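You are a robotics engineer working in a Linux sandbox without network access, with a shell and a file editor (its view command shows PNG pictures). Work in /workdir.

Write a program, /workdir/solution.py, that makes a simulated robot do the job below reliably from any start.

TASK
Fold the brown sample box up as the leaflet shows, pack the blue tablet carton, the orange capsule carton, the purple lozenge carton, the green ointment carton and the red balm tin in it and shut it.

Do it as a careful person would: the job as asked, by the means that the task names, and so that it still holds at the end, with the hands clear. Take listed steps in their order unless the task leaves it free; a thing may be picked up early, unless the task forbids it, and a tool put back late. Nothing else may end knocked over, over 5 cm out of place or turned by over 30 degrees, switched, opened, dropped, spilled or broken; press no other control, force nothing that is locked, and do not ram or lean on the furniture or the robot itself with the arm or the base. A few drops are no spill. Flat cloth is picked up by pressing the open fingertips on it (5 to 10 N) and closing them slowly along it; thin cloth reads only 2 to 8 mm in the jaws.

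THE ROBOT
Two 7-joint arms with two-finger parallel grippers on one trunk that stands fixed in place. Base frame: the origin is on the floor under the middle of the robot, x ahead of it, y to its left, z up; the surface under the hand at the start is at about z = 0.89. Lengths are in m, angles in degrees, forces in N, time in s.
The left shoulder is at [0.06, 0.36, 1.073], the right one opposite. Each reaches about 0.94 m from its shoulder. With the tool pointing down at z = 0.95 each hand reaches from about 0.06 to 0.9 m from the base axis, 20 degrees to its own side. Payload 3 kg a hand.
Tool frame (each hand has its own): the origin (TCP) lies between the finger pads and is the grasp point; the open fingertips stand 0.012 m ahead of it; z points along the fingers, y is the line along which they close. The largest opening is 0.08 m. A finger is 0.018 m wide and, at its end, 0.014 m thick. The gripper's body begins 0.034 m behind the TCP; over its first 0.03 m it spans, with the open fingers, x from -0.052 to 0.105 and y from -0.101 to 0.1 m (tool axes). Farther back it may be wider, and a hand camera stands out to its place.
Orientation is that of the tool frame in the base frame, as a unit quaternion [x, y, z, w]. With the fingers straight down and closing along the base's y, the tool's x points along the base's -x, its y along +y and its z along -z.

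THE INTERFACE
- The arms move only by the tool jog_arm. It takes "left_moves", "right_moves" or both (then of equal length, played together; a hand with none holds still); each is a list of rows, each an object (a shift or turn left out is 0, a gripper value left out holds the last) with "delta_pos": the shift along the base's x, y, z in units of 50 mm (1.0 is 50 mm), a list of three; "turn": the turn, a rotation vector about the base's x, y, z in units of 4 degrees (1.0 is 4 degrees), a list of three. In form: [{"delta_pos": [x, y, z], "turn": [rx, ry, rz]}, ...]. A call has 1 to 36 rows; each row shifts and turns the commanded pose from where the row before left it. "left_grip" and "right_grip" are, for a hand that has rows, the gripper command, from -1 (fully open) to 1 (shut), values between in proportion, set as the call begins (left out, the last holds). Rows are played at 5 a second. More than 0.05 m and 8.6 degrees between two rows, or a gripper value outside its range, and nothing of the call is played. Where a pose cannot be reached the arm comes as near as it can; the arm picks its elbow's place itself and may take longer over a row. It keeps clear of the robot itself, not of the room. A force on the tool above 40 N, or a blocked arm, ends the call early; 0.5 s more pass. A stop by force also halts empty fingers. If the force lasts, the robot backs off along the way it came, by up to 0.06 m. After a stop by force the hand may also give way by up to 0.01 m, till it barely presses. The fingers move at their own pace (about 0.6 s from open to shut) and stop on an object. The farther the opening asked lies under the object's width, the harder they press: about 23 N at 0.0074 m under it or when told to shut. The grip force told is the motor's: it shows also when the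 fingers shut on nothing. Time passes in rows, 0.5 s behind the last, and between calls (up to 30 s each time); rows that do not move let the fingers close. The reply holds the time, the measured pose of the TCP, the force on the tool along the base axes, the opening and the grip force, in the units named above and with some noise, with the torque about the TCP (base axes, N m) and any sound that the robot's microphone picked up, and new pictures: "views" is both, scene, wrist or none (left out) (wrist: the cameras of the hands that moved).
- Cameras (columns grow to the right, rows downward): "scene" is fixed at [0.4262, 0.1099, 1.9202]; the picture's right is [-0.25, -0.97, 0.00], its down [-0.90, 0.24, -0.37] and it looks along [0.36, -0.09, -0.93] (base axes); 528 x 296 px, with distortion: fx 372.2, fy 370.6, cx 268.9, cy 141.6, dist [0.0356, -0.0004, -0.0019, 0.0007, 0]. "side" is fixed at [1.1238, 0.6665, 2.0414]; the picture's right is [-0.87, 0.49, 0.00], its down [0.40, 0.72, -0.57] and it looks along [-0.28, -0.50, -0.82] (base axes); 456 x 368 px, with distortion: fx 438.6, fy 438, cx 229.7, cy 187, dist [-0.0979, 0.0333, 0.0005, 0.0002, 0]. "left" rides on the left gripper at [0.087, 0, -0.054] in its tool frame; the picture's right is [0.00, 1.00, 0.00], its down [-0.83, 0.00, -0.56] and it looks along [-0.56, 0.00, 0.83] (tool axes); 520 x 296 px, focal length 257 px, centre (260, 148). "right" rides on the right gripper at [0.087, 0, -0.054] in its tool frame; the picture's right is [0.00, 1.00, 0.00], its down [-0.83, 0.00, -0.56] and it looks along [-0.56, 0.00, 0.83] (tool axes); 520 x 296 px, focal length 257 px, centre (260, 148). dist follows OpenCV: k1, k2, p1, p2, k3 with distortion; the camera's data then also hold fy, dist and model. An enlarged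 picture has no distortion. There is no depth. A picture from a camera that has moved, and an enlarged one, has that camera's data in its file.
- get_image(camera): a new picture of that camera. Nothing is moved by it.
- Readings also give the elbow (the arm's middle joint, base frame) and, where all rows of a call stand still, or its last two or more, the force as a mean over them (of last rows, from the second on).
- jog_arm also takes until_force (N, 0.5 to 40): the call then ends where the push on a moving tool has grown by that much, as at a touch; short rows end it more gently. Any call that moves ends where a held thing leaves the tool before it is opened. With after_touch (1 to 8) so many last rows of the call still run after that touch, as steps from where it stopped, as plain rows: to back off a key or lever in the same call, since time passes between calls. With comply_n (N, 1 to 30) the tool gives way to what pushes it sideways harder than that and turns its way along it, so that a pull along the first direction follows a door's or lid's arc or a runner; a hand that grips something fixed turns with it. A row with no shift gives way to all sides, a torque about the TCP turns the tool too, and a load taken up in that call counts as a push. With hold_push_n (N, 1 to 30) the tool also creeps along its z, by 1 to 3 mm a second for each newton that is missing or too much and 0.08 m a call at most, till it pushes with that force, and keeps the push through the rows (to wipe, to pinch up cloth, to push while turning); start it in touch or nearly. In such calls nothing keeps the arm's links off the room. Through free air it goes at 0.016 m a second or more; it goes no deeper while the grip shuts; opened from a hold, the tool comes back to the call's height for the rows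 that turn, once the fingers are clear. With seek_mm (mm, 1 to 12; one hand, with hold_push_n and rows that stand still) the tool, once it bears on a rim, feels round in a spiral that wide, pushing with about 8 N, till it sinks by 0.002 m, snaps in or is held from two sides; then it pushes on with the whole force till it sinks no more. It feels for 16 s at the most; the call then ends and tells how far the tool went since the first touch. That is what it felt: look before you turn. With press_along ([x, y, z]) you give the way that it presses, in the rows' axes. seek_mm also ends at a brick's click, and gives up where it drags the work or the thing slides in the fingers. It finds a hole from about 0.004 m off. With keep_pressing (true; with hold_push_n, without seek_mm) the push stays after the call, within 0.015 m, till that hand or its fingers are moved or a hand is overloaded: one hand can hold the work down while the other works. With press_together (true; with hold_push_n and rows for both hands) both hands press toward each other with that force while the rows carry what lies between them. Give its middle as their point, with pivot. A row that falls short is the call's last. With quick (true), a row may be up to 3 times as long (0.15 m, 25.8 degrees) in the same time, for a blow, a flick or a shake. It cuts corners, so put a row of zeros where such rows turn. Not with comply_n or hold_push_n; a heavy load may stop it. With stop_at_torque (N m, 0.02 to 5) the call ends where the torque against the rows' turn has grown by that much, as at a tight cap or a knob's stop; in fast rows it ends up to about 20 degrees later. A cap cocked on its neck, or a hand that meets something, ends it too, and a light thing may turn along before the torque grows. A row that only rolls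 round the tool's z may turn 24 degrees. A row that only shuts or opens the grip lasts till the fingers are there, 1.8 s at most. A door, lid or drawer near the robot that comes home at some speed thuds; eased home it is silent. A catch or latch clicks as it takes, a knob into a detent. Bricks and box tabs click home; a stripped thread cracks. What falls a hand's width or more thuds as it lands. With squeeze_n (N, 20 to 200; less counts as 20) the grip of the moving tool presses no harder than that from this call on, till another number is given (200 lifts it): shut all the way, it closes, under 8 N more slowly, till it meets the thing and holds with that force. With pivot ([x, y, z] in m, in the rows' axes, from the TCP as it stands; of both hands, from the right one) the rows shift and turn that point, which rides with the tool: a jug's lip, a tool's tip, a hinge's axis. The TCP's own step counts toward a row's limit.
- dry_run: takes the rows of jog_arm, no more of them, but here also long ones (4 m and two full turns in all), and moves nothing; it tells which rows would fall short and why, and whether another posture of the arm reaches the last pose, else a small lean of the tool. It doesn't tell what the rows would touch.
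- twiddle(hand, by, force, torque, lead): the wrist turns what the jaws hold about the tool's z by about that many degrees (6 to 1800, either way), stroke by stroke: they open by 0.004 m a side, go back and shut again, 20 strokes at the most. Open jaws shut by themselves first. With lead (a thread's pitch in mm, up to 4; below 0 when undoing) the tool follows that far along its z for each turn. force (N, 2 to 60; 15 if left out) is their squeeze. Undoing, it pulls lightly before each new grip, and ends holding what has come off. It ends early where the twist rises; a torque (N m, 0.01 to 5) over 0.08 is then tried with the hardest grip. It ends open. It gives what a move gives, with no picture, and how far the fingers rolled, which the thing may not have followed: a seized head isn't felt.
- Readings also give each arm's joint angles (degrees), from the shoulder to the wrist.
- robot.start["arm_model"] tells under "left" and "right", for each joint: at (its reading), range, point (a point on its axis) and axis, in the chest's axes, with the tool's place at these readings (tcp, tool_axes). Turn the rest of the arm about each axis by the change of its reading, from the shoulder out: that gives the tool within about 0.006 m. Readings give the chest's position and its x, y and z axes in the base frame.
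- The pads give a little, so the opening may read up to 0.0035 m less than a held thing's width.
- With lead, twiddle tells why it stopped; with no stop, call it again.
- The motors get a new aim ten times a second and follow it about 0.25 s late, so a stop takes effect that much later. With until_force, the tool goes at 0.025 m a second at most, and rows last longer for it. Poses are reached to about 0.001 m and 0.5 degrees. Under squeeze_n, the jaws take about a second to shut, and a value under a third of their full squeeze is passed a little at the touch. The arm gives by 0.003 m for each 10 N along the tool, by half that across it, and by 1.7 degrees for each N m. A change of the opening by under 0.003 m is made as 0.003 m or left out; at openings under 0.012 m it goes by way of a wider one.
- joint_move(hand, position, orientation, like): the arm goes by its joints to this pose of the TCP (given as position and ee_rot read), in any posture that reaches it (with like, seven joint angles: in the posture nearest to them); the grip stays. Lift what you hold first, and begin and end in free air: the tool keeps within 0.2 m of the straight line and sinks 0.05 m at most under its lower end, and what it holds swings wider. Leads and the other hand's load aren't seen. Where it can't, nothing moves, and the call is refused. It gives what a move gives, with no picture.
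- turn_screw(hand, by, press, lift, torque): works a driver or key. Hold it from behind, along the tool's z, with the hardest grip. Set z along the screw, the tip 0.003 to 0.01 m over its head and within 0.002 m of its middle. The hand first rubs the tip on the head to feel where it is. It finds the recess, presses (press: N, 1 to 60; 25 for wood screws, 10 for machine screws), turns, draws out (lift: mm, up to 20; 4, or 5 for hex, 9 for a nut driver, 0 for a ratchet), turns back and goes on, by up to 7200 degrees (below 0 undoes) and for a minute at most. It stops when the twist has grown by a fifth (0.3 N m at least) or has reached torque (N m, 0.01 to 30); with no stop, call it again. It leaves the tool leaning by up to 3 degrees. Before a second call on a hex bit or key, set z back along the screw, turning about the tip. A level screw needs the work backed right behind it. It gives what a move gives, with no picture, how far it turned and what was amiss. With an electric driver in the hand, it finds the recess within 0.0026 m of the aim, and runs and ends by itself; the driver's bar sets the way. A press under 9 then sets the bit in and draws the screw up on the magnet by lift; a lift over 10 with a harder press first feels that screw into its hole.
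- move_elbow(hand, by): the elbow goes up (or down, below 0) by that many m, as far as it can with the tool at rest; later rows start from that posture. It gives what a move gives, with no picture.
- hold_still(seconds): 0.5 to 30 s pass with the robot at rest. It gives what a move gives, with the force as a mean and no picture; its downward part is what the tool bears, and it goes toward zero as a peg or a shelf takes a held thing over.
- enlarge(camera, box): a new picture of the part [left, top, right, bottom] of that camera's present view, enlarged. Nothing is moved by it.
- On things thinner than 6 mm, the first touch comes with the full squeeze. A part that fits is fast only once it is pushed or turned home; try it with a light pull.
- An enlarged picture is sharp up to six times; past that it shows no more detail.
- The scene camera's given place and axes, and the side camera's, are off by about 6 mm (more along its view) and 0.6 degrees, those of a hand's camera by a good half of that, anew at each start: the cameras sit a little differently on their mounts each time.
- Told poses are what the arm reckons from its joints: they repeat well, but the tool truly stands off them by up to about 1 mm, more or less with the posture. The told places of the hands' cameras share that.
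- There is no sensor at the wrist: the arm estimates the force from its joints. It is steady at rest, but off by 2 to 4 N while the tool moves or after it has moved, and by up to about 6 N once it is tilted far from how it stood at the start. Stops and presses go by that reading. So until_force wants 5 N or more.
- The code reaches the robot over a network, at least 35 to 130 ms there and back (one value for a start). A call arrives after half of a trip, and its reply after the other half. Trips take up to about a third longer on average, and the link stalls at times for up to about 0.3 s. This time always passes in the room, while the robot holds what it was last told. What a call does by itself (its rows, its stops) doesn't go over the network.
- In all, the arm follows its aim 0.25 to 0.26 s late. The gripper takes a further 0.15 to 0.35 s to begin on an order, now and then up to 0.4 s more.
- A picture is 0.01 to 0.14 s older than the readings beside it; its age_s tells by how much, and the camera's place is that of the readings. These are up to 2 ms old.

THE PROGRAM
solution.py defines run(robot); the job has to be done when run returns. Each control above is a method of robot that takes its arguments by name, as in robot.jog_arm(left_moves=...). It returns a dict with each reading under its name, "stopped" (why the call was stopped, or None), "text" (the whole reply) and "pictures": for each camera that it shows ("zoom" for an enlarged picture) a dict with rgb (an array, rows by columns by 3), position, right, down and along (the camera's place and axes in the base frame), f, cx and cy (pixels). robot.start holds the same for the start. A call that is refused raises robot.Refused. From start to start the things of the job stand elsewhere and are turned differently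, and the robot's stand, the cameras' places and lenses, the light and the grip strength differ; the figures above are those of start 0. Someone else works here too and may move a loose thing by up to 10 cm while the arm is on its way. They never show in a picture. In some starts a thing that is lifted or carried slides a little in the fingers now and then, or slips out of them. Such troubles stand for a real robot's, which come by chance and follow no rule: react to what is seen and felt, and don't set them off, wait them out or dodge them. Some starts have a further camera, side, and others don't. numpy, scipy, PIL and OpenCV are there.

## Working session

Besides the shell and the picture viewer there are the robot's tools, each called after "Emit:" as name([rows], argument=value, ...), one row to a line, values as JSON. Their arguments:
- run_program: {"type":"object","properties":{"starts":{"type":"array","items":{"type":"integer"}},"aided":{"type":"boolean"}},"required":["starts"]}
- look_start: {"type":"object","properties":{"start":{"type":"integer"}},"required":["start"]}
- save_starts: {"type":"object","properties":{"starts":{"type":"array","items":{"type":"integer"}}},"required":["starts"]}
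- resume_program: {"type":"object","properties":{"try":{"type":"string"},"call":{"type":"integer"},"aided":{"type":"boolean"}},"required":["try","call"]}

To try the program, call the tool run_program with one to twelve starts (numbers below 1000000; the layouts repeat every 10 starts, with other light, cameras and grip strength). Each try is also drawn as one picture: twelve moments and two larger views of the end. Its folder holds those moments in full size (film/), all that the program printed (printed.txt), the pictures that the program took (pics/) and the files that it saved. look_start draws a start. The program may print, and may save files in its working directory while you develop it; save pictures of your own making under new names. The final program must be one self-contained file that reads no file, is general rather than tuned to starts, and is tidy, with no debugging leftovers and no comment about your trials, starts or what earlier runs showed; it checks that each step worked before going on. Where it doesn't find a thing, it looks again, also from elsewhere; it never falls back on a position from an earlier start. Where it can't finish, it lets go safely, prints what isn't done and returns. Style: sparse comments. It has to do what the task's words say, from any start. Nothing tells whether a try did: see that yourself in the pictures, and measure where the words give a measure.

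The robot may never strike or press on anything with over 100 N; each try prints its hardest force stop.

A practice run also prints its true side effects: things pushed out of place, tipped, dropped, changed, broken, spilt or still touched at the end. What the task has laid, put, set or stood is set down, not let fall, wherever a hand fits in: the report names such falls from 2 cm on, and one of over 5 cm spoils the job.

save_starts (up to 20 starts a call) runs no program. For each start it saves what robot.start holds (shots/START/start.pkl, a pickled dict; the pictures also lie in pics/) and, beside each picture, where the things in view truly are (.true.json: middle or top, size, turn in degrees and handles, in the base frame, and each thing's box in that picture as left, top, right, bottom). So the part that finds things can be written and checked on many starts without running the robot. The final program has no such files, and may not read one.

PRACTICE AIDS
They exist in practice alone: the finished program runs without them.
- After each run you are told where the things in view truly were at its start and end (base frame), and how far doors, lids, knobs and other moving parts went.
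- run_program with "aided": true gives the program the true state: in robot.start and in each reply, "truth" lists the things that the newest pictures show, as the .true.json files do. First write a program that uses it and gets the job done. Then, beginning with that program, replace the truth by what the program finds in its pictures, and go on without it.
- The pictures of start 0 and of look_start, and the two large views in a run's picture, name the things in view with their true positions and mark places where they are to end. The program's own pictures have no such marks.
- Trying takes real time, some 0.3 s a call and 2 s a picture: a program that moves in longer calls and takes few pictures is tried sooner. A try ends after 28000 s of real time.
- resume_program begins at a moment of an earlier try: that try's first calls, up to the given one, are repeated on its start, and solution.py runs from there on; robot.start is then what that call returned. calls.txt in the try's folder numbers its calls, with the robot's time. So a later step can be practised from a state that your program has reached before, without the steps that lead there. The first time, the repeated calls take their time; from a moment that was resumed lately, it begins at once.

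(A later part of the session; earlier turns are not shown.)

```bash
cut -c1-170 /tmp/bash_jobs.1000/33281b825152/stdout; cat /tmp/bash_jobs.1000/33281b825152/stderr
```

```text
055 056 057 058 059 060 061 062 063 064 065 066 072 073 066_start110/0437.pkl pur x 0.80 sc 0.41 err  0.8 z  1.00 | tilt 0 h 0 | 1.10:[-2 -1] 1.08:[1 0] 1.10:[0 2]
066_start110/0493.pkl gre x 0.77 sc 0.37 err 12.4 z  1.00 | tilt 0 h 0 | 1.10:[-3 -1] 0.96:[3 0] 1.00:[0 2]
066_start111/0058.pkl pur x 0.91 sc 0.00 err 48.1 z -0.90 | tilt 0 h 4 | -0.19:[ 398 -317] 0.37:[ 5 13] 0.00:-
066_start111/0444.pkl blu x 0.57 sc 0.67 err  1.3 z -1.00 | tilt 180 h 3 | 0.57:[12  1] 0.45:[0 0] 0.53:[0 1]
066_start111/0461.pkl blu x 0.57 sc 0.72 err 265.6 z -1.00 | tilt 180 h 3 | 0.44:[-214  162] 0.51:[-210  162] 0.52:[-210  159]
066_start111/0480.pkl blu x 0.58 sc 0.67 err  2.1 z -1.00 | tilt 180 h 3 | 0.43:[0 1] 0.45:[-2  0] 0.46:[-1  1]
066_start111/0499.pkl blu x 0.56 sc 0.68 err  0.2 z -1.00 | tilt 180 h 3 | 0.45:[1 2] 0.46:[-1  1] 0.46:[0 2]
066_start111/0526.pkl ora x 0.62 sc 0.45 err  0.5 z  1.00 | tilt 0 h -0 | 1.07:[-1  1] 0.63:[-15   3] 1.08:[1 0]
066_start111/0610.pkl gre x 0.69 sc 0.15 err  4.9 z  0.75 | tilt 36 h 29 | 0.29:[14  2] 0.85:[-19  23] 0.87:[ -6 -11]
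066_start111/0630.pkl gre x 0.69 sc 0.15 err  3.0 z  0.78 | tilt 37 h 30 | 0.20:[-3 -1] 0.84:[-17  20] 0.64:[-17 -15]
066_start111/0649.pkl gre x 0.69 sc 0.32 err  1.8 z  1.00 | tilt 0 h 0 | 0.92:[-1 -1] 0.76:[1 1] 0.89:[ 2 12]
066_start111/0669.pkl gre x 0.69 sc 0.29 err 10.8 z  1.00 | tilt 0 h 0 | 0.92:[-1  0] 0.73:[2 1] 0.81:[2 1]
066_start111/0691.pkl gre x 0.71 sc 0.37 err  1.6 z  0.99 | tilt 0 h 0 | 0.94:[-2 -1] 0.84:[1 1] 0.92:[ 2 12]
066_start111/0711.pkl gre x 0.71 sc 0.29 err  1.3 z  1.00 | tilt 0 h 0 | 0.99:[-1 -1] 0.82:[2 1] 0.89:[3 1]
066_start111/0772.pkl blu x 0.56 sc 0.67 err  1.2 z -1.00 | tilt 180 h 3 | 0.45:[0 1] 0.46:[-2  0] 0.44:[-1  2]
066_start112/0458.pkl pur x 0.69 sc 0.29 err  0.4 z  0.63 | tilt 49 h 25 | 0.38:[11  9] 0.63:[ 7 11] 0.57:[-2 -9]
066_start112/0477.pkl pur x 0.81 sc 0.40 err  2.2 z  1.00 | tilt 0 h 0 | 1.01:[ 0 -3] 0.92:[ 4 -1] 0.92:[2 1]
066_start112/0562.pkl red x 0.67 sc 0.40 err  0.1 z -1.00 | tilt 180 h -0 | 0.69:[-1  0] 0.88:[ 1 -1] 0.69:[-1 -1]
066_start112/0568.pkl red x 0.67 sc 0.56 err  0.1 z -1.00 | tilt 180 h -0 | 0.69:[0 1] 0.69:[1 0] 0.69:[0 0]
066_start112/0587.pkl red x 0.67 sc 0.56 err  0.8 z -0.99 | tilt 180 h 3 | 0.77:[2 0] 0.71:[-1 -2] 0.70:[-1  1]
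066_start112/0599.pkl red x 0.67 sc 0.55 err  0.7 z -0.99 | tilt 180 h 3 | 0.76:[2 0] 0.70:[ 0 -3] 0.69:[0 1]
066_start113/0377.pkl blu x 0.57 sc 0.42 err  1.4 z  1.00 | tilt 0 h 3 | 1.05:[2 1] 0.95:[0 0] 1.08:[-1  2]
066_start113/0483.pkl gre x 0.71 sc 0.37 err  0.4 z  0.97 | tilt 0 h 0 | 1.10:[-2  3] 1.09:[2 1] 0.95:[ 3 14]
066_start113/0489.pkl gre x 0.71 sc 0.38 err  0.6 z  1.00 | tilt 0 h 0 | 1.05:[-2  1] 0.97:[0 0] 1.01:[1 1]
066_start114/0385.pkl blu x 0.57 sc 0.64 err  1.8 z -1.00 | tilt 180 h -0 | 0.46:[ 0 -1] 0.41:[1 0] 0.47:[ 0 -1]
066_start114/0404.pkl blu x 0.58 sc 0.66 err  1.4 z -1.00 | tilt 180 h 3 | 0.44:[3 1] 0.46:[1 0] 0.44:[1 2]
066_start114/0423.pkl blu x 0.56 sc 0.66 err  1.4 z -1.00 | tilt 180 h 3 | 0.45:[3 1] 0.44:[2 0] 0.46:[1 1]
066_start114/0450.pkl ora x 0.62 sc 0.39 err  0.8 z  0.78 | tilt 40 h 25 | 0.62:[16  4] 0.35:[-24  41] 0.75:[-9  9]
066_start114/0467.pkl ora x 0.78 sc 0.46 err  1.1 z  1.00 | tilt 0 h -0 | 1.10:[3 1] 1.10:[2 1] 1.09:[1 0]
066_start114/0552.pkl gre x 0.77 sc 0.35 err  0.9 z  1.00 | tilt 0 h 0 | 1.02:[ 0 -3] 1.02:[ 3 -1] 1.00:[-1 -1]
066_start114/0584.pkl gre x 0.69 sc 0.37 err  1.6 z  1.00 | tilt 0 h 0 | 1.07:[-2 -3] 0.92:[ 3 -1] 1.00:[0 1]
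066_start114/0644.pkl blu x 0.56 sc 0.66 err  0.5 z -1.00 | tilt 180 h 3 | 0.44:[2 1] 0.47:[-2 -1] 0.46:[0 2]
066_start115/0441.pkl pur x 0.68 sc 0.36 err 15.3 z  1.00 | tilt 0 h 3 | 0.90:[ 1 -1] 1.08:[ 1 -1] 1.10:[ 1 -2]
066_start116/0388.pkl blu x 0.59 sc 0.36 err  1.4 z  0.74 | tilt 42 h 25 | 0.61:[9 3] 0.16:[-21   5] 0.80:[-13  11]
066_start116/0405.pkl blu x 0.78 sc 0.45 err  1.3 z  1.00 | tilt 0 h -0 | 0.88:[ 0 -1] 0.94:[1 0] 1.00:[ 1 -2]
066_start116/0457.pkl ora x 0.61 sc 0.41 err  4.3 z  0.82 | tilt 43 h 23 | 0.38:[-1 -9] 0.69:[-4 -6] 0.25:[ -2 -68]
066_start116/0474.pkl ora x 0.78 sc 0.47 err  0.6 z  1.00 | tilt 0 h -0 | 1.02:[1 0] 1.05:[1 1] 1.09:[ 1 -1]
066_start117/0410.pkl ora x 0.63 sc 0.63 err  0.9 z -1.00 | tilt 180 h -0 | 0.58:[ 132 -179] 0.66:[-10  -1] 0.44:[-1 -1]
066_start117/0416.pkl ora x 0.63 sc 0.72 err  1.1 z -1.00 | tilt 180 h -0 | 0.45:[2 2] 0.46:[0 3] 0.46:[-1 -1]
066_start117/0435.pkl ora x 0.62 sc 0.76 err  1.4 z -1.00 | tilt 180 h 3 | 0.42:[3 2] 0.47:[-3 -1] 0.47:[-4  2]
066_start117/0454.pkl ora x 0.60 sc 0.76 err  4.0 z -1.00 | tilt 180 h 3 | 0.43:[2 2] 0.45:[-3 -1] 0.47:[-4  2]
066_start117/0484.pkl pur x 0.76 sc 0.37 err  0.7 z  1.00 | tilt 0 h 0 | 1.10:[ 0 -1] 1.10:[2 0] 0.96:[1 2]
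066_start117/0572.pkl ora x 0.61 sc 0.75 err  2.7 z -1.00 | tilt 180 h 3 | 0.43:[2 1] 0.43:[-1 -1] 0.45:[-4  2]
066_start118/0381.pkl blu x 0.58 sc 0.33 err  0.4 z  0.57 | tilt 55 h 29 | 0.63:[ 3 11] 0.30:[-19   3] 0.74:[-10  31]
066_start118/0398.pkl blu x 0.78 sc 0.44 err  1.0 z  1.00 | tilt 0 h -0 | 0.95:[-1 -1] 0.94:[2 0] 1.05:[ 2 -2]
066_start118/0483.pkl pur x 0.69 sc 0.29 err  1.8 z  0.68 | tilt 46 h 24 | 0.51:[ 8 -3] 0.70:[-1 10] 0.70:[ -1 -12]
066_start118/0502.pkl pur x 0.81 sc 0.40 err  2.2 z  1.00 | tilt 0 h 0 | 1.08:[-3  0] 1.08:[ 3 -3] 1.10:[1 1]
066_start118/0551.pkl gre x 0.76 sc 0.31 err  0.7 z  1.00 | tilt 0 h 0 | 0.00:- 0.97:[ 2 -1] 0.91:[2 3]
066_start118/0557.pkl gre x 0.76 sc 0.37 err  2.0 z  1.00 | tilt 0 h 0 | 1.02:[-4  1] 0.92:[-1 -1] 0.98:[0 3]
066_start118/0584.pkl gre x 0.67 sc 0.34 err  1.7 z  0.86 | tilt 29 h 25 | 0.43:[7 8] 1.02:[-9 20] 0.92:[-9 -4]
066_start118/0603.pkl gre x 0.69 sc 0.37 err  0.3 z  1.00 | tilt 0 h 0 | 1.06:[-3  1] 0.95:[ 0 -2] 0.95:[4 2]
066_start118/0659.pkl red x 0.67 sc 0.24 err  1.1 z  0.11 | tilt 90 h 18 | 0.40:[8 0] 0.48:[ -5 -10] 0.50:[-4  7]
066_start118/0676.pkl red x 0.78 sc 0.58 err  0.9 z  1.00 | tilt 180 h -0 | 0.69:[-1 -1] 0.69:[0 0] 0.69:[ 1 -1]
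066_start119/0431.pkl ora x 0.62 sc 0.55 err  2.5 z -0.99 | tilt 180 h 3 | 0.44:[ 2 -1] 0.47:[-1 -1] 0.23:[-1  7]
066_start119/0437.pkl ora x 0.62 sc 0.77 err  2.3 z -1.00 | tilt 180 h 3 | 0.45:[1 0] 0.45:[-3 -1] 0.56:[ -93 -107]
066_start119/0455.pkl ora x 0.62 sc 0.76 err  0.4 z -1.00 | tilt 180 h 3 | 0.42:[2 0] 0.43:[-1 -1] 0.57:[109  25]
066_start119/0474.pkl ora x 0.60 sc 0.76 err  1.9 z -1.00 | tilt 180 h 3 | 0.42:[1 0] 0.43:[-1  0] 0.46:[-1  1]
066_start119/0533.pkl gre x 0.76 sc 0.38 err  0.4 z  0.86 | tilt 31 h 23 | 0.90:[20  3] 0.82:[ 0 14] 0.80:[-2 -7]
066_start119/0551.pkl gre x 0.69 sc 0.42 err  0.7 z  1.00 | tilt 0 h 0 | 1.07:[-2  0] 1.04:[ 2 -1] 1.00:[1 2]
066_start119/0612.pkl ora x 0.60 sc 0.76 err  3.5 z -1.00 | tilt 180 h 3 | 0.42:[1 0] 0.47:[-2 -1] 0.45:[-2  0]
073_start201/0021.pkl pur x 0.92 sc 0.21 err  2.6 z  0.99 | tilt 0 h 4 | 0.93:[-1 -2] 0.57:[-1 -3] 0.98:[ 9 10]
073_start202/0021.pkl pur x 0.92 sc 0.21 err  2.7 z  0.97 | tilt 0 h 4 | 0.97:[-3  1] 0.70:[ 4 -4] 0.97:[ 8 10]
073_start202/0056.pkl gre x 0.93 sc 0.20 err  2.5 z  0.99 | tilt 0 h 4 | 0.99:[-2  1] 0.85:[-4  1] 0.71:[7 9]
073_start203/0036.pkl pur x 0.94 sc 0.17 err  0.5 z  1.00 | tilt 0 h 4 | 1.10:[2 0] 0.97:[0 1] 1.04:[ 0 -1]
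073_start203/0054.pkl pur x 0.94 sc 0.17 err  0.9 z  1.00 | tilt 0 h 4 | 1.10:[1 1] 0.99:[0 0] 1.04:[-1 -1]
073_start203/0072.pkl pur x 0.94 sc 0.17 err  0.4 z  1.00 | tilt 0 h 4 | 1.10:[1 1] 0.96:[0 1] 0.98:[ 0 -1]
073_start203/0090.pkl pur x 0.95 sc 0.17 err  0.4 z  1.00 | tilt 0 h 4 | 1.10:[1 1] 0.96:[0 1] 1.06:[-1 -1]
073_start203/0109.pkl pur x 0.95 sc 0.17 err  0.4 z  1.00 | tilt 0 h 4 | 1.10:[0 1] 0.98:[-1  1] 1.07:[-1 -1]
073_start203/0128.pkl pur x 0.95 sc 0.16 err  0.5 z  1.00 | tilt 0 h 4 | 1.10:[1 0] 0.95:[-1  0] 1.06:[ 0 -2]
073_start203/0147.pkl pur x 0.95 sc 0.16 err  1.2 z  1.00 | tilt 0 h 4 | 1.10:[1 1] 0.97:[0 1] 1.03:[ 0 -1]
073_start204/0021.pkl pur x 0.96 sc 0.11 err  3.1 z -0.95 | tilt 0 h 4 | 1.10:[-4  3] 0.93:[-4  1] 1.05:[-2  0]
073_start204/0039.pkl pur x 0.96 sc 0.15 err  3.1 z  1.00 | tilt 0 h 4 | 1.10:[-3  2] 0.94:[-4  2] 1.06:[-2  0]
073_start204/0058.pkl pur x 0.96 sc 0.11 err  3.0 z -0.94 | tilt 0 h 4 | 1.10:[-4  2] 0.93:[-4  1] 1.07:[-2  0]
073_start204/0076.pkl pur x 0.96 sc 0.11 err  3.1 z -0.95 | tilt 0 h 4 | 1.10:[-4  2] 0.93:[-4  1] 1.07:[-2  0]
073_start204/0093.pkl pur x 0.96 sc 0.11 err  1.7 z -0.95 | tilt 0 h 4 | 1.10:[-3  2] 0.95:[-4  1] 1.01:[-2  0]
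073_start204/0110.pkl pur x 0.80 sc 0.40 err  0.3 z  1.00 | tilt 0 h 0 | 1.08:[-2  0] 1.08:[ 0 -1] 1.10:[0 1]
073_start205/0021.pkl pur x 0.90 sc 0.24 err  0.5 z  1.00 | tilt 0 h 4 | 1.07:[1 0] 0.83:[0 0] 0.86:[-1 -1]
073_start205/0052.pkl gre x 0.94 sc 0.18 err  2.3 z  1.00 | tilt 0 h 4 | 1.08:[1 1] 0.96:[0 1] 0.98:[-2 -2]
073_start207/0021.pkl pur x 0.97 sc 0.16 err  1.8 z  1.00 | tilt 0 h 4 | 0.88:[-3  1] 0.81:[-4  0] 0.85:[-3 -3]
073_start207/0042.pkl pur x 0.97 sc 0.17 err  2.9 z  1.00 | tilt 0 h 4 | 0.85:[-3  1] 0.81:[-3  0] 0.80:[15 -1]
073_start207/0062.pkl pur x 0.97 sc 0.16 err  2.9 z  1.00 | tilt 0 h 4 | 0.81:[-3  0] 0.79:[-4  0] 0.83:[ 0 -2]
073_start207/0081.pkl pur x 0.97 sc 0.17 err  2.6 z  1.00 | tilt 0 h 4 | 0.89:[-3  1] 0.78:[-4  0] 0.74:[16 -1]
073_start207/0101.pkl pur x 0.98 sc 0.16 err  2.1 z  1.00 | tilt 0 h 4 | 0.90:[-2  1] 0.83:[-2  0] 0.65:[ 0 -2]
073_start207/0120.pkl pur x 0.98 sc 0.16 err  1.6 z  1.00 | tilt 0 h 4 | 0.82:[-2  1] 0.89:[-2  0] 0.79:[ 2 -1]
073_start207/0152.pkl gre x 0.95 sc 0.18 err  1.3 z  0.99 | tilt 0 h 4 | 0.93:[2 1] 0.83:[-2  0] 0.87:[-2 -3]
073_start208/0021.pkl pur x 0.99 sc 0.13 err  1.6 z  0.69 | tilt 0 h 4 | 0.38:[6 4] 0.90:[4 4] 0.54:[-9 -5]
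073_start208/0034.pkl pur x 0.99 sc 0.14 err 10.1 z -1.00 | tilt 0 h 4 | 0.70:[2 0] 0.64:[4 4] 0.73:[-5 -5]
073_start208/0046.pkl pur x 0.99 sc 0.14 err  9.9 z -1.00 | tilt 0 h 4 | 0.65:[ 0 -2] 0.55:[22  6] 0.64:[-7 -2]
073_start208/0058.pkl pur x 0.99 sc 0.14 err  9.7 z -1.00 | tilt 0 h 4 | 0.62:[ 0 -1] 0.70:[23  5] 0.69:[-7 -2]
073_start208/0071.pkl pur x 0.99 sc 0.15 err 10.5 z -1.00 | tilt 0 h 4 | 0.66:[ 10 -11] 0.61:[4 4] 0.67:[-6 -2]
073_start208/0083.pkl pur x 0.99 sc 0.14 err 10.0 z -1.00 | tilt 0 h 4 | 0.65:[ 0 -1] 0.57:[-5 -2] 0.66:[-6 -2]
073_start208/0095.pkl pur x 0.99 sc 0.15 err 10.7 z -1.00 | tilt 0 h 4 | 0.67:[ 10 -11] 0.65:[4 4] 0.67:[-6 -2]
073_start208/0108.pkl pur x 0.99 sc 0.15 err 10.2 z -1.00 | tilt 0 h 4 | 0.75:[ 10 -11] 0.56:[22  5] 0.66:[-7 -2]
073_start208/0120.pkl pur x 0.99 sc 0.14 err 11.2 z -1.00 | tilt 0 h 4 | 0.63:[ 0 -1] 0.57:[4 4] 0.68:[-7 -2]
073_start208/0154.pkl gre x 0.97 sc 0.17 err  2.0 z  0.87 | tilt 0 h 4 | 0.68:[ 3 -3] 0.74:[17  3] 0.83:[11  9]
073_start208/0167.pkl gre x 0.97 sc 0.17 err  2.1 z  0.87 | tilt 0 h 4 | 0.62:[-2 -2] 0.69:[20  1] 0.70:[10  9]
073_start208/0179.pkl gre x 0.97 sc 0.17 err  2.8 z  0.84 | tilt 0 h 4 | 0.65:[-2 -2] 0.72:[16  2] 0.70:[9 8]
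073_start208/0191.pkl gre x 0.97 sc 0.17 err  2.6 z  0.87 | tilt 0 h 4 | 0.66:[-2 -2] 0.78:[17  3] 0.73:[-4 -6]
073_start208/0204.pkl gre x 0.97 sc 0.17 err  2.6 z  0.85 | tilt 0 h 4 | 0.71:[ 3 -3] 0.77:[17  2] 0.75:[10  9]
073_start208/0216.pkl gre x 0.97 sc 0.17 err  2.4 z  0.87 | tilt 0 h 4 | 0.64:[-3 -1] 0.73:[17  2] 0.78:[11  9]
073_start208/0228.pkl gre x 0.97 sc 0.17 err  2.8 z  0.87 | tilt 0 h 4 | 0.68:[ 3 -3] 0.79:[17  3] 0.74:[11  9]
073_start266/0021.pkl pur x 0.95 sc 0.18 err  2.7 z  0.94 | tilt 0 h 4 | 0.79:[ 0 -1] 0.68:[-3 -4] 0.92:[ 1 -2]
073_start266/0038.pkl pur x 0.81 sc 0.41 err  2.8 z  1.00 | tilt 0 h 0 | 1.10:[-1 -3] 1.01:[ 1 -3] 1.03:[1 0]
073_start266/0057.pkl gre x 0.94 sc 0.22 err  5.4 z  0.82 | tilt 0 h 4 | 0.75:[-1  0] 0.62:[11  5] 0.71:[4 3]
073_start266/0074.pkl gre x 0.69 sc 0.35 err  2.1 z  1.00 | tilt 0 h 0 | 1.02:[-3 -3] 0.80:[ 2 -3] 0.95:[1 0]

real	10m9.661s
user	19m7.937s
sys	0m31.433s
```

```bash
cd /workdir; ls; wc -l src/*.py
```

```text
dev
pics
runs
shots
solution.py
src
start0
view
  234 src/10_rig.py
  284 src/20_sight.py
  220 src/30_samples.py
  164 src/40_look.py
  429 src/50_fold.py
  218 src/60_pack.py
   15 src/70_run.py
   88 src/aid.py
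 1652 total
```

```bash
cd /workdir; cat src/10_rig.py src/20_sight.py
```

```text
"""Fold the sample box, pack the five samples and shut it.

Box frame (mm): origin on the table under the middle of the base, v toward the
lid, u along the lid's hinge (away from the robot), w up.
"""
import copy
import itertools
import re
from contextlib import suppress

import cv2
import numpy as np
from scipy import ndimage, optimize
from scipy.spatial.transform import Rotation

TABLE = 0.89
HANDS = ('left', 'right')
SIDE = {'left': 1, 'right': -1}
U, V, W = np.eye(3)
REACH = 0.712
POSTURE = [0, 5, -5, 114, 59, 80, 61]


class Trouble(Exception):
    pass


class Slipped(Trouble):
    pass


class OutOfReach(Trouble):
    pass


def sin(a):
    return np.sin(np.radians(a))


def cos(a):
    return np.cos(np.radians(a))


def unit(v):
    v = np.asarray(v, float)
    return v / np.linalg.norm(v)


def turn(axis, angle):
    return Rotation.from_rotvec(unit(axis) * np.radians(angle)).as_matrix()


def aim(z, x):
    """Tool axes with the fingers along z and the camera toward x."""
    z = unit(z)
    x = unit(x - z * (z @ x))
    return np.column_stack([x, np.cross(z, x), z])


def other(hand):
    return 'left' if hand == 'right' else 'right'


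def outward(hand, p):
    """The level direction from the hand's shoulder to p."""
    return unit([p[0] - 0.06, p[1] - 0.36 * SIDE[hand], 0])


class Place:
    """A frame that lies on the table."""

    def __init__(self, x, y, yaw):
        self.origin = np.array([x, y, TABLE])
        self.yaw = yaw
        self.axes = turn(W, yaw)

    def point(self, p):
        return self.origin + np.asarray(p, float) @ self.axes.T / 1000

    def local(self, p):
        return (np.asarray(p) - self.origin) @ self.axes * 1000

    def near(self, place, distance, angle):
        return np.linalg.norm(place.origin - self.origin) * 1000 < distance and abs(place.yaw - self.yaw) < angle

    def tip(self, p, R):
        """The tool pose that puts the middle of the fingertips at p."""
        return self.point(p - 12 * R[:, 2]), self.axes @ R


class Rig:
    """The two arms, moved along lists of poses."""

    def __init__(self, robot):
        self.robot = robot
        self.state = robot.start
        self.clicks = 0
        self.goal = {h: self.pose(h) for h in HANDS}

    def pose(self, hand):
        return (np.array(self.state[hand + '_position']),
                Rotation.from_quat(self.state[hand + '_ee_rot']).as_matrix())

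    def force(self, hand):
        return np.array(self.state[hand + '_contact_force'])

    def opening(self, hand):
        return self.state[hand + '_opening'] * 1000

    def arm(self, hand, pose):
        """From the shoulder to the wrist at that pose, in the tool's axes."""
        p, R = pose
        start = self.robot.start
        return (p - 0.207 * R[:, 2] - start['chest position'] - start['arm_model'][hand]['point'][0]) @ R

    def stretch(self, hand, pose):
        x, y, z = self.arm(hand, pose)
        return np.hypot(np.hypot(x, y) - 0.088, z)

    def reaches(self, hand, pose):
        """Whether the arm is long enough and its last joint turns far enough."""
        x, y, _ = self.arm(hand, pose)
        return self.stretch(hand, pose) < REACH and not -90 < SIDE[hand] * np.degrees(np.arctan2(y, x)) < -33

    def within_reach(self, hand, pose):
        p, R = pose
        return p - outward(hand, p) * 1.1 * max(self.stretch(hand, pose) - REACH, 0), R

    def steps(self, hand, path, step, swing):
        p, R = self.goal[hand]
        poses = []
        for q, Q in path:
            spin = Rotation.from_matrix(Q @ R.T).as_rotvec()
            n = int(np.ceil(max(np.linalg.norm(q - p) * 1000 / step, np.degrees(np.linalg.norm(spin)) / swing, 1e-6)))
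            poses += [(p + (q - p) * f, Rotation.from_rotvec(spin * f).as_matrix() @ R)
                      for f in np.arange(1, n + 1) / n]
            p, R = q, Q
        return poses

    def rows(self, hand, poses):
        return [{'delta_pos': ((q - p) / 0.05).tolist(),
                 'turn': (Rotation.from_matrix(Q @ R.T).as_rotvec(degrees=True) / 4).tolist()}
                for (p, R), (q, Q) in zip([self.goal[hand]] + poses, poses)]

    def go(self, paths, grips=None, step=40, swing=8, holding=False, **options):
        """Play the paths together. Openings and steps are in mm. Tells whether a touch ended it."""
        for h, gap in (grips or {}).items():
            options[h + '_grip'] = float(np.clip(1 - gap / 40, -1, 1))
        todo = {h: self.steps(h, path, step, swing) for h, path in paths.items()}
        while any(todo.values()):
            count = min(36, max(map(len, todo.values())))
            part = {h: (poses + paths[h][-1:] * count)[:count] for h, poses in todo.items()}
            self.state = self.robot.jog_arm(**{h + '_moves': self.rows(h, p) for h, p in part.items()}, **options)
            self.clicks += ' '.join(re.findall(r'heard:.*', self.state['text'])).count('click')
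            stopped = self.state['stopped']
            if not stopped and 'out of reach' not in self.state['text']:
                self.goal.update({h: p[-1] for h, p in part.items()})
                todo = {h: poses[count:] for h, poses in todo.items()}
                continue
            self.sync(*HANDS)
            if not stopped:
                raise OutOfReach('the arm does not reach that far')
            if 'as was asked' in stopped:
                return True
            if 'left the tool' not in stopped:
                raise Trouble(stopped)
            if holding:
                raise Slipped(stopped)
            row = re.search(r'row (\d+)', stopped)
            done = int(row.group(1)) - 1 if row else count - 1
            todo = {h: self.steps(h, poses[done:] or paths[h][-1:], step, swing) for h, poses in todo.items()}
        return False

    def move(self, hand, path, gap=None, **options):
        return self.go({hand: path}, None if gap is None else {hand: gap}, **options)

    def grip(self, hand, gap, force=200):
        self.move(hand, [self.goal[hand]], gap, squeeze_n=force)
        return self.opening(hand)

    def wait(self, seconds):
        self.state = self.robot.hold_still(seconds=seconds)

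    def sync(self, *hands):
        self.goal.update({h: self.pose(h) for h in hands})

    def shifted(self, hand, by):
        p, R = self.goal[hand]
        return p + np.asarray(by) / 1000, R

    def route(self, hand, pose, clear):
        """Up to the height `clear`, across, and down; the wrist turns the way that its joint allows."""
        def split(R):
            axis = np.cross(-W, R[:, 2])
            lean = axis / max(np.linalg.norm(axis), 1e-9) * np.arccos(np.clip(-R[2, 2], -1, 1))
            x = Rotation.from_rotvec(-lean).apply(R[:, 0])
            return lean, (np.degrees(np.arctan2(-SIDE[hand] * x[1], x[0])) - 65) % 360 + 65

        (p, R), (q, Q) = self.goal[hand], pose
        (lean0, twist0), (lean1, twist1) = split(R), split(Q)
        a = np.array([*p[:2], max(p[2], TABLE + clear / 1000)])
        b = np.array([*q[:2], max(q[2], TABLE + clear / 1000)])
        n = int(max(np.linalg.norm(b - a) / 0.038,
                    (abs(twist1 - twist0) + np.degrees(np.linalg.norm(lean1 - lean0))) / 7.8)) + 1
        path = [(a, R)]
        for f in np.linspace(0, 1, n + 1)[1:]:
            twist = twist0 + (twist1 - twist0) * f
            upright = aim(-W, np.array([cos(twist), -SIDE[hand] * sin(twist), 0]))
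            path.append((a + (b - a) * f, Rotation.from_rotvec(lean0 + (lean1 - lean0) * f).as_matrix() @ upright))
        return [self.within_reach(hand, pose) for pose in path + [pose]]

    def travel(self, poses, grips=None, clear=100):
        """Through free air, at one height or at one for each hand."""
        self.go({h: self.route(h, pose, clear[h] if isinstance(clear, dict) else clear) for h, pose in poses.items()}, grips)
        self.sync(*poses)

    def park(self, poses, clear):
        """Travel with open hands, and undo the drift that the wrist's turns leave in the arms' posture."""
        astray = []
        try:
            self.travel(poses, dict.fromkeys(poses, 80), clear)
        except OutOfReach:
            for hand, pose in poses.items():
                try:
                    self.travel({hand: pose}, None, clear)
                except OutOfReach:
                    astray.append(hand)
        for hand, (p, R) in poses.items():
            if hand in astray or max(abs(np.subtract(self.state[hand + '_joint angles'], POSTURE)[:5:2])) > 25:
                with suppress(self.robot.Refused):
                    self.state = self.robot.joint_move(hand=hand, position=p.tolist(), like=POSTURE,
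                                                       orientation=Rotation.from_matrix(R).as_quat().tolist())
                self.sync(hand)



# ------------------------------------------------------------------ pictures

# Middle hue, its tolerance and the least saturation.
COLOURS = {'brown': (35, 19, 0.14), 'blue': (220, 20, 0.10), 'orange': (23, 8.5, 0.19),
           'purple': (265, 22, 0.09), 'green': (138, 35, 0.08), 'red': (3, 12, 0.17)}


def contours(mask, gap):
    mask = cv2.morphologyEx(mask.astype(np.uint8), cv2.MORPH_CLOSE, cv2.getStructuringElement(cv2.MORPH_ELLIPSE, (gap, gap)))
    return cv2.findContours(mask, cv2.RETR_EXTERNAL, cv2.CHAIN_APPROX_NONE)[0]


def solid(mask):
    return cv2.drawContours(np.zeros(mask.shape, np.uint8), contours(mask, 9), -1, 1, -1)


def edge_distance(mask):
    """Pixels to the mask's edge, below 0 inside."""
    return cv2.distanceTransform(1 - mask, cv2.DIST_L2, 5) - cv2.distanceTransform(mask, cv2.DIST_L2, 5) + mask - 0.5


def read(image, pixels, outside=0):
    return ndimage.map_coordinates(image, pixels.T[::-1], order=1, cval=outside, output=float)


def prism(outline, low, high, first=0):
    """Corners and faces (top, bottom, then the sides) of an upright prism."""
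    outline = np.array(outline, float)
    if cv2.contourArea(outline.astype(np.float32), True) < 0:
        outline = outline[::-1]
    n = len(outline)
    corners = np.array([[*p, w] for w in (high, low) for p in outline])
    faces = [range(n), range(2 * n - 1, n - 1, -1)] + [(i, i + n, (i + 1) % n + n, (i + 1) % n) for i in range(n)]
    return corners, [np.array(face) + first for face in faces]


class Camera:
    """A hand's camera, with its white balance and the error of its mount (mm and degrees)."""

    def __init__(self):
        self.white = None
        self.error = np.zeros(6)

    def balanced(self, rgb):
        if self.white is None:
            pixels = rgb[rgb.max(2) < 250] + 1.0
            pixels = pixels[pixels.sum(1) > 0.5 * np.percentile(pixels.sum(1), 90)]
            tint = pixels / pixels.mean(1, keepdims=True)
            warmth = tint[:, 0] - tint[:, 2]
            self.white = np.median(tint[warmth < np.percentile(warmth, 10) + 0.1], 0)
        # Burnt-out parts stay white.
        return np.minimum(rgb / self.white / 255, 1 / self.white.max()).astype(np.float32)


class View:
    """A picture from a hand's camera, at twice its size."""

    def __init__(self, camera, picture, opening):
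        self.camera = camera
        self.position = np.array(picture['position'])
        self.axes = np.column_stack([picture[k] for k in ('right', 'down', 'along')])
        self.f, self.centre = 2 * picture['f'], 2 * np.array([picture['cx'], picture['cy']]) - 0.5
        self.image = cv2.GaussianBlur(cv2.resize(camera.balanced(picture['rgb']), None, fx=2, fy=2), (0, 0), 1.2)
        self.hue, saturation, self.value = cv2.split(cv2.cvtColor(self.image, cv2.COLOR_RGB2HSV))
        self.saturation = saturation * self.value / (self.value + 0.15)
        rows, columns = np.indices(self.hue.shape)
        self.valid = np.zeros(self.hue.shape, np.uint8)
        self.valid[6:-6, 6:-6] = ((rows < 420) | (abs(columns - self.centre[0]) < 2.3 * opening - 28))[6:-6, 6:-6]

    def mask(self, colour, strictness=1):
        hue, tolerance, least = COLOURS[colour]
        return solid((abs((self.hue - hue + 180) % 360 - 180) < tolerance) & (self.saturation > least * strictness))

    def past(self, box):
        """The same view, less the part where the three standing walls hide the inside of the box."""
        view = copy.copy(self)
        if box.walled():
            corners, faces = prism([(-92, 74), (-92, -63), (92, -63), (92, 74)], 20, 49)
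            view.valid = self.valid & ~draw(faces[2:5], self.project(box.point(corners)), self.valid.shape)
        return view

    def frame(self, error=None):
        error = self.camera.error if error is None else error
        return self.position + self.axes @ error[:3] / 1000, self.axes @ Rotation.from_rotvec(error[3:], degrees=True).as_matrix()

    def project(self, points, error=None):
        position, axes = self.frame(error)
        d = (points - position) @ axes
        return self.centre + self.f * d[:, :2] / np.maximum(d[:, 2:], 0.01)

    def on_plane(self, pixels, height):
        position, axes = self.frame()
        rays = np.column_stack([(pixels - self.centre) / self.f, np.ones(len(pixels))]) @ axes.T
        return position + rays * (TABLE + height / 1000 - position[2]) / np.minimum(rays[:, 2:], -0.05)


def facing(faces, pixels):
    return [face for face in faces if cv2.contourArea(pixels[face].astype(np.float32), True) < 0]


def draw(faces, pixels, shape):
    mask = np.zeros(shape, np.uint8)
    for face in facing(faces, pixels):
        cv2.fillPoly(mask, [np.round(pixels[face] * 8).astype(np.int32)], 1, shift=3)
    return solid(mask)


def outline(faces, pixels, view):
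    """Points on the model's silhouette, as weights of its corners, and how far off its edge each is."""
    edges = np.array(sorted({tuple(sorted(edge)) for face in facing(faces, pixels) for edge in zip(face, np.roll(face, 1))}))
    counts = np.minimum(np.linalg.norm(pixels[edges[:, 0]] - pixels[edges[:, 1]], axis=1) // 8, 150).astype(int)
    a, b = np.repeat(edges, counts, 0).T
    f = np.concatenate([(np.arange(n) + 0.5) / n for n in counts])
    points = pixels[a] + (pixels[b] - pixels[a]) * f[:, None]
    depth = read(edge_distance(draw(faces, pixels, view.valid.shape)), points)
    keep = np.flatnonzero((depth > -2) & (read(view.valid, points) > 0.99))
    weights = np.zeros((len(keep), len(pixels)))
    weights[range(len(keep)), a[keep]] = 1 - f[keep]
    weights[range(len(keep)), b[keep]] = f[keep]
    return weights, depth[keep]


def fit(views, masks, faces, project, guess, spread, scales=(24, 16, 10, 6, 4, 3, 2, 2)):
    """Lay a model's silhouette on the masks' edges. Gives its parameters and the misses in pixels."""
    distances = [edge_distance(mask) for mask in masks]
    guess, spread = np.append(guess, 0.0), np.append(spread, 1.0)
    free, p = np.flatnonzero(spread), guess.copy()

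    def misses(q):
        return np.concatenate([read(distance, weights @ pixels, 99) - depth - q[-1] for distance, pixels, (weights, depth)
                               in zip(distances, project(q[:-1]), outlines)])

    for scale in scales:
        outlines = [outline(faces, pixels, view) for view, pixels in zip(views, project(p[:-1]))]
        for _ in range(2):
            miss = misses(p)
            steps = np.diag(spread)[free] * 0.02
            slope = np.array([misses(p + step) - miss for step in steps]) / 0.02
            weight = 0.25 / (1 + (miss / scale) ** 2) ** 2 * (abs(slope).max(0, initial=0) < 1000)
            p[free] -= spread[free] * np.linalg.solve((slope * weight) @ slope.T + np.eye(len(free)),
                                                      (slope * weight) @ miss + (p - guess)[free] / spread[free])
    return p[:-1], misses(p)


def agreement(miss):
    return np.sum(abs(miss) < 3) / max(len(miss), 20)


# ------------------------------------------------------------------ the box

HALF_U, HALF_V, WALL = 96.5, 74.0, 47.0


def blank():
    """Each panel's parent, its outward direction and distance to its hinge, and its outline when flat."""
    def mirrored(*half):
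        return list(half) + [(-u, v) for u, v in half[::-1]]

    panels = {'base': (None, V, 0, mirrored((96.5, -74), (96.5, 74))),
              'front': ('base', -V, 74, mirrored((96.5, -74), (96.5, -121))),
              'top': ('front', -V, 121, mirrored((94.3, -121), (94.3, -128))),
              'inner': ('top', -V, 128, mirrored((92, -128), (92, -172), (69, -172), (67, -175), (36, -175), (34, -172))),
              'back': ('base', V, 74, mirrored((96.5, 74), (96.5, 121))),
              'lid': ('back', V, 121, mirrored((92.9, 121), (92.9, 259))),
              'flap': ('lid', V, 259, mirrored((87.4, 259), (75.4, 298)))}
    side = (96.5, -70.5), (143, -70.5), (143, 70.5), (96.5, 70.5)
    wing = (92, 125), (104, 132), (115, 142.7), (125, 158.8), (130.8, 170.6), (130.8, 237.3), (92, 252.8)
    for s, name in ((-1, 'near'), (1, 'far')):
        panels[name + ' side'] = 'base', s * U, 96.5, [(s * u, v) for u, v in side]
        panels[name + ' wing'] = 'lid', s * U, 92, [(s * u, v) for u, v in wing]
        for e, end, tip in ((-1, 'front', 129.7), (1, 'back', 125)):
            ear = (99, 70.5), (141.2, 70.5), (141.2, tip - 19.7), (131.4, tip), (99, tip)
            panels[f'{name} {end} ear'] = name + ' side', e * V, 70.5, [(s * u, e * v) for u, v in ear]
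    return panels


class Box(Place):
    """Where the box lies and how far each panel is folded."""

    PANELS = blank()
    FLAT, FACES = {}, []
    for name, panel in PANELS.items():
        FLAT[name], faces = prism(panel[3], 0, 3, sum(map(len, FLAT.values())))
        FACES += faces

    def __init__(self, x, y, yaw, angles=()):
        super().__init__(x, y, yaw)
        self.angles = {**dict.fromkeys(self.PANELS, 0.0), **dict(angles)}

    def at(self, place):
        return Box(*place.origin[:2], place.yaw, self.angles)

    def lid(self):
        return self.angles['back'] + self.angles['lid']

    def walled(self):
        return self.angles['front'] > 0

    def holds(self, place):
        return self.walled() and all(abs(self.local(place.origin)[:2]) < (HALF_U, HALF_V))

    def hides(self, points, eye):
        """Which points lie behind one of the three standing walls; all in the box frame."""
        def zone(p):
            u, v = abs(p[..., 0]), p[..., 1]
            return np.where(v > HALF_V, 0, 1 * ((u < 98) & (v > -76)) + ((u < 95) & (v > -66)))

        above = points + (eye - points) * np.maximum(49 - points[..., 2:], 0) / (eye[2] - points[..., 2:])
        return (zone(points) != zone(above)) & self.walled()

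    def edges(self):
        corners = Box(*self.origin[:2], self.yaw, {**self.angles, 'front': 90 * self.walled()}).corners()
        return np.vstack([np.linspace(corners[face], corners[np.roll(face, 1)], 30).reshape(-1, 3) for face in self.FACES])

    def corners(self):
        frames = {None: (np.eye(3), np.zeros(3))}
        for name, (parent, out, distance, _) in self.PANELS.items():
            R, shift = frames[parent]
            tilt = np.outer(W, out) - np.outer(out, W)
            Q = np.eye(3) + sin(self.angles[name]) * tilt + (1 - cos(self.angles[name])) * tilt @ tilt
            hinge = distance * out + 1.5 * W
            frames[name] = R @ Q, shift + R @ (hinge - Q @ hinge)
        return self.point(np.vstack([flat @ frames[name][0].T + frames[name][1] for name, flat in self.FLAT.items()]))

    def searched(self, views, reach=0.14):
        """The best match on a coarse map of the table, within reach of this place."""
        cell, half, n = 0.005, 66, 66 + int(reach / 0.005)
        grid = np.array([(x, y, 0) for y in range(-n, n + 1) for x in range(-n, n + 1)]) * cell + self.origin
        maps = [read((2.0 * view.mask('brown') - 1) * view.valid, view.project(grid)).reshape(2 * n + 1, -1).astype(np.float32)
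                for view in views]
        found = []
        for yaw in self.yaw + np.arange(-44, 45, 4):
            corners, score = Box(*self.origin[:2], yaw, self.angles).corners(), 0
            for view, seen in zip(views, maps):
                shadow = (view.on_plane(view.project(corners), 0) - self.origin)[:, :2] / cell + half
                stencil = np.zeros((2 * half + 1,) * 2, np.float32)
                for face in self.FACES:
                    cv2.fillPoly(stencil, [np.round(shadow[face]).astype(np.int32)], 1)
                score = score + cv2.matchTemplate(seen, stencil, cv2.TM_CCORR)
            _, best, _, where = cv2.minMaxLoc(score)
            found.append((best, *(self.origin[:2] + (np.array(where) - n + half) * cell), yaw))
        return Box(*max(found)[1:], self.angles)

    def fitted(self, views, hinges=(), cameras=()):
        """The place, those hinges and those cameras' errors, refined. Also gives the share of the edge that agrees."""
        def unpack(p):
            errors = p[3 + len(hinges):].reshape(-1, 6)
            return Box(*p[:3], {**self.angles, **dict(zip(hinges, p[3:]))}), dict(zip(cameras, errors))

        def project(p):
            box, errors = unpack(p)
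            corners = box.corners()
            return [view.project(corners, errors.get(view.camera)) for view in views]

        p, miss = fit(views, [view.mask('brown') for view in views], self.FACES, project,
                      [*self.origin[:2], self.yaw, *(self.angles[name] for name in hinges)] + [0] * 6 * len(cameras),
                      [0.02, 0.02, 5] + [4] * len(hinges) + [3, 3, 5, 0.4, 0.4, 0.4] * len(cameras))
        box, errors = unpack(p)
        for camera, error in errors.items():
            camera.error = error
        return box, agreement(miss)

    def scanned(self, views, hinge):
        """With that hinge at the angle that explains the pictures best, or left as it is if they don't tell."""
        masks = [view.mask('brown') for view in views]

        def wrong(box):
            corners = box.corners()
            return sum(np.count_nonzero((draw(self.FACES, view.project(corners), mask.shape) ^ mask) & view.valid)
                       for view, mask in zip(views, masks))

        angles = range(0, 91 if hinge == 'front' else 121, 8)
        others = [Box(*self.origin[:2], self.yaw, {**self.angles, hinge: angle}) for angle in angles]
        return min([self] + others, key=lambda box: wrong(box) + 150 * (box is not self))

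    def overhang(self, view):
        """For points along the expected silhouette, how many mm of card lie beyond them."""
        corners = self.corners()
        pixels = view.project(corners)
        weights, _ = outline(self.FACES, pixels, view)
        depth = (weights @ corners - view.position) @ view.axes[:, 2]
        return -read(edge_distance(view.mask('brown')), weights @ pixels) * depth * 1000 / view.f
```

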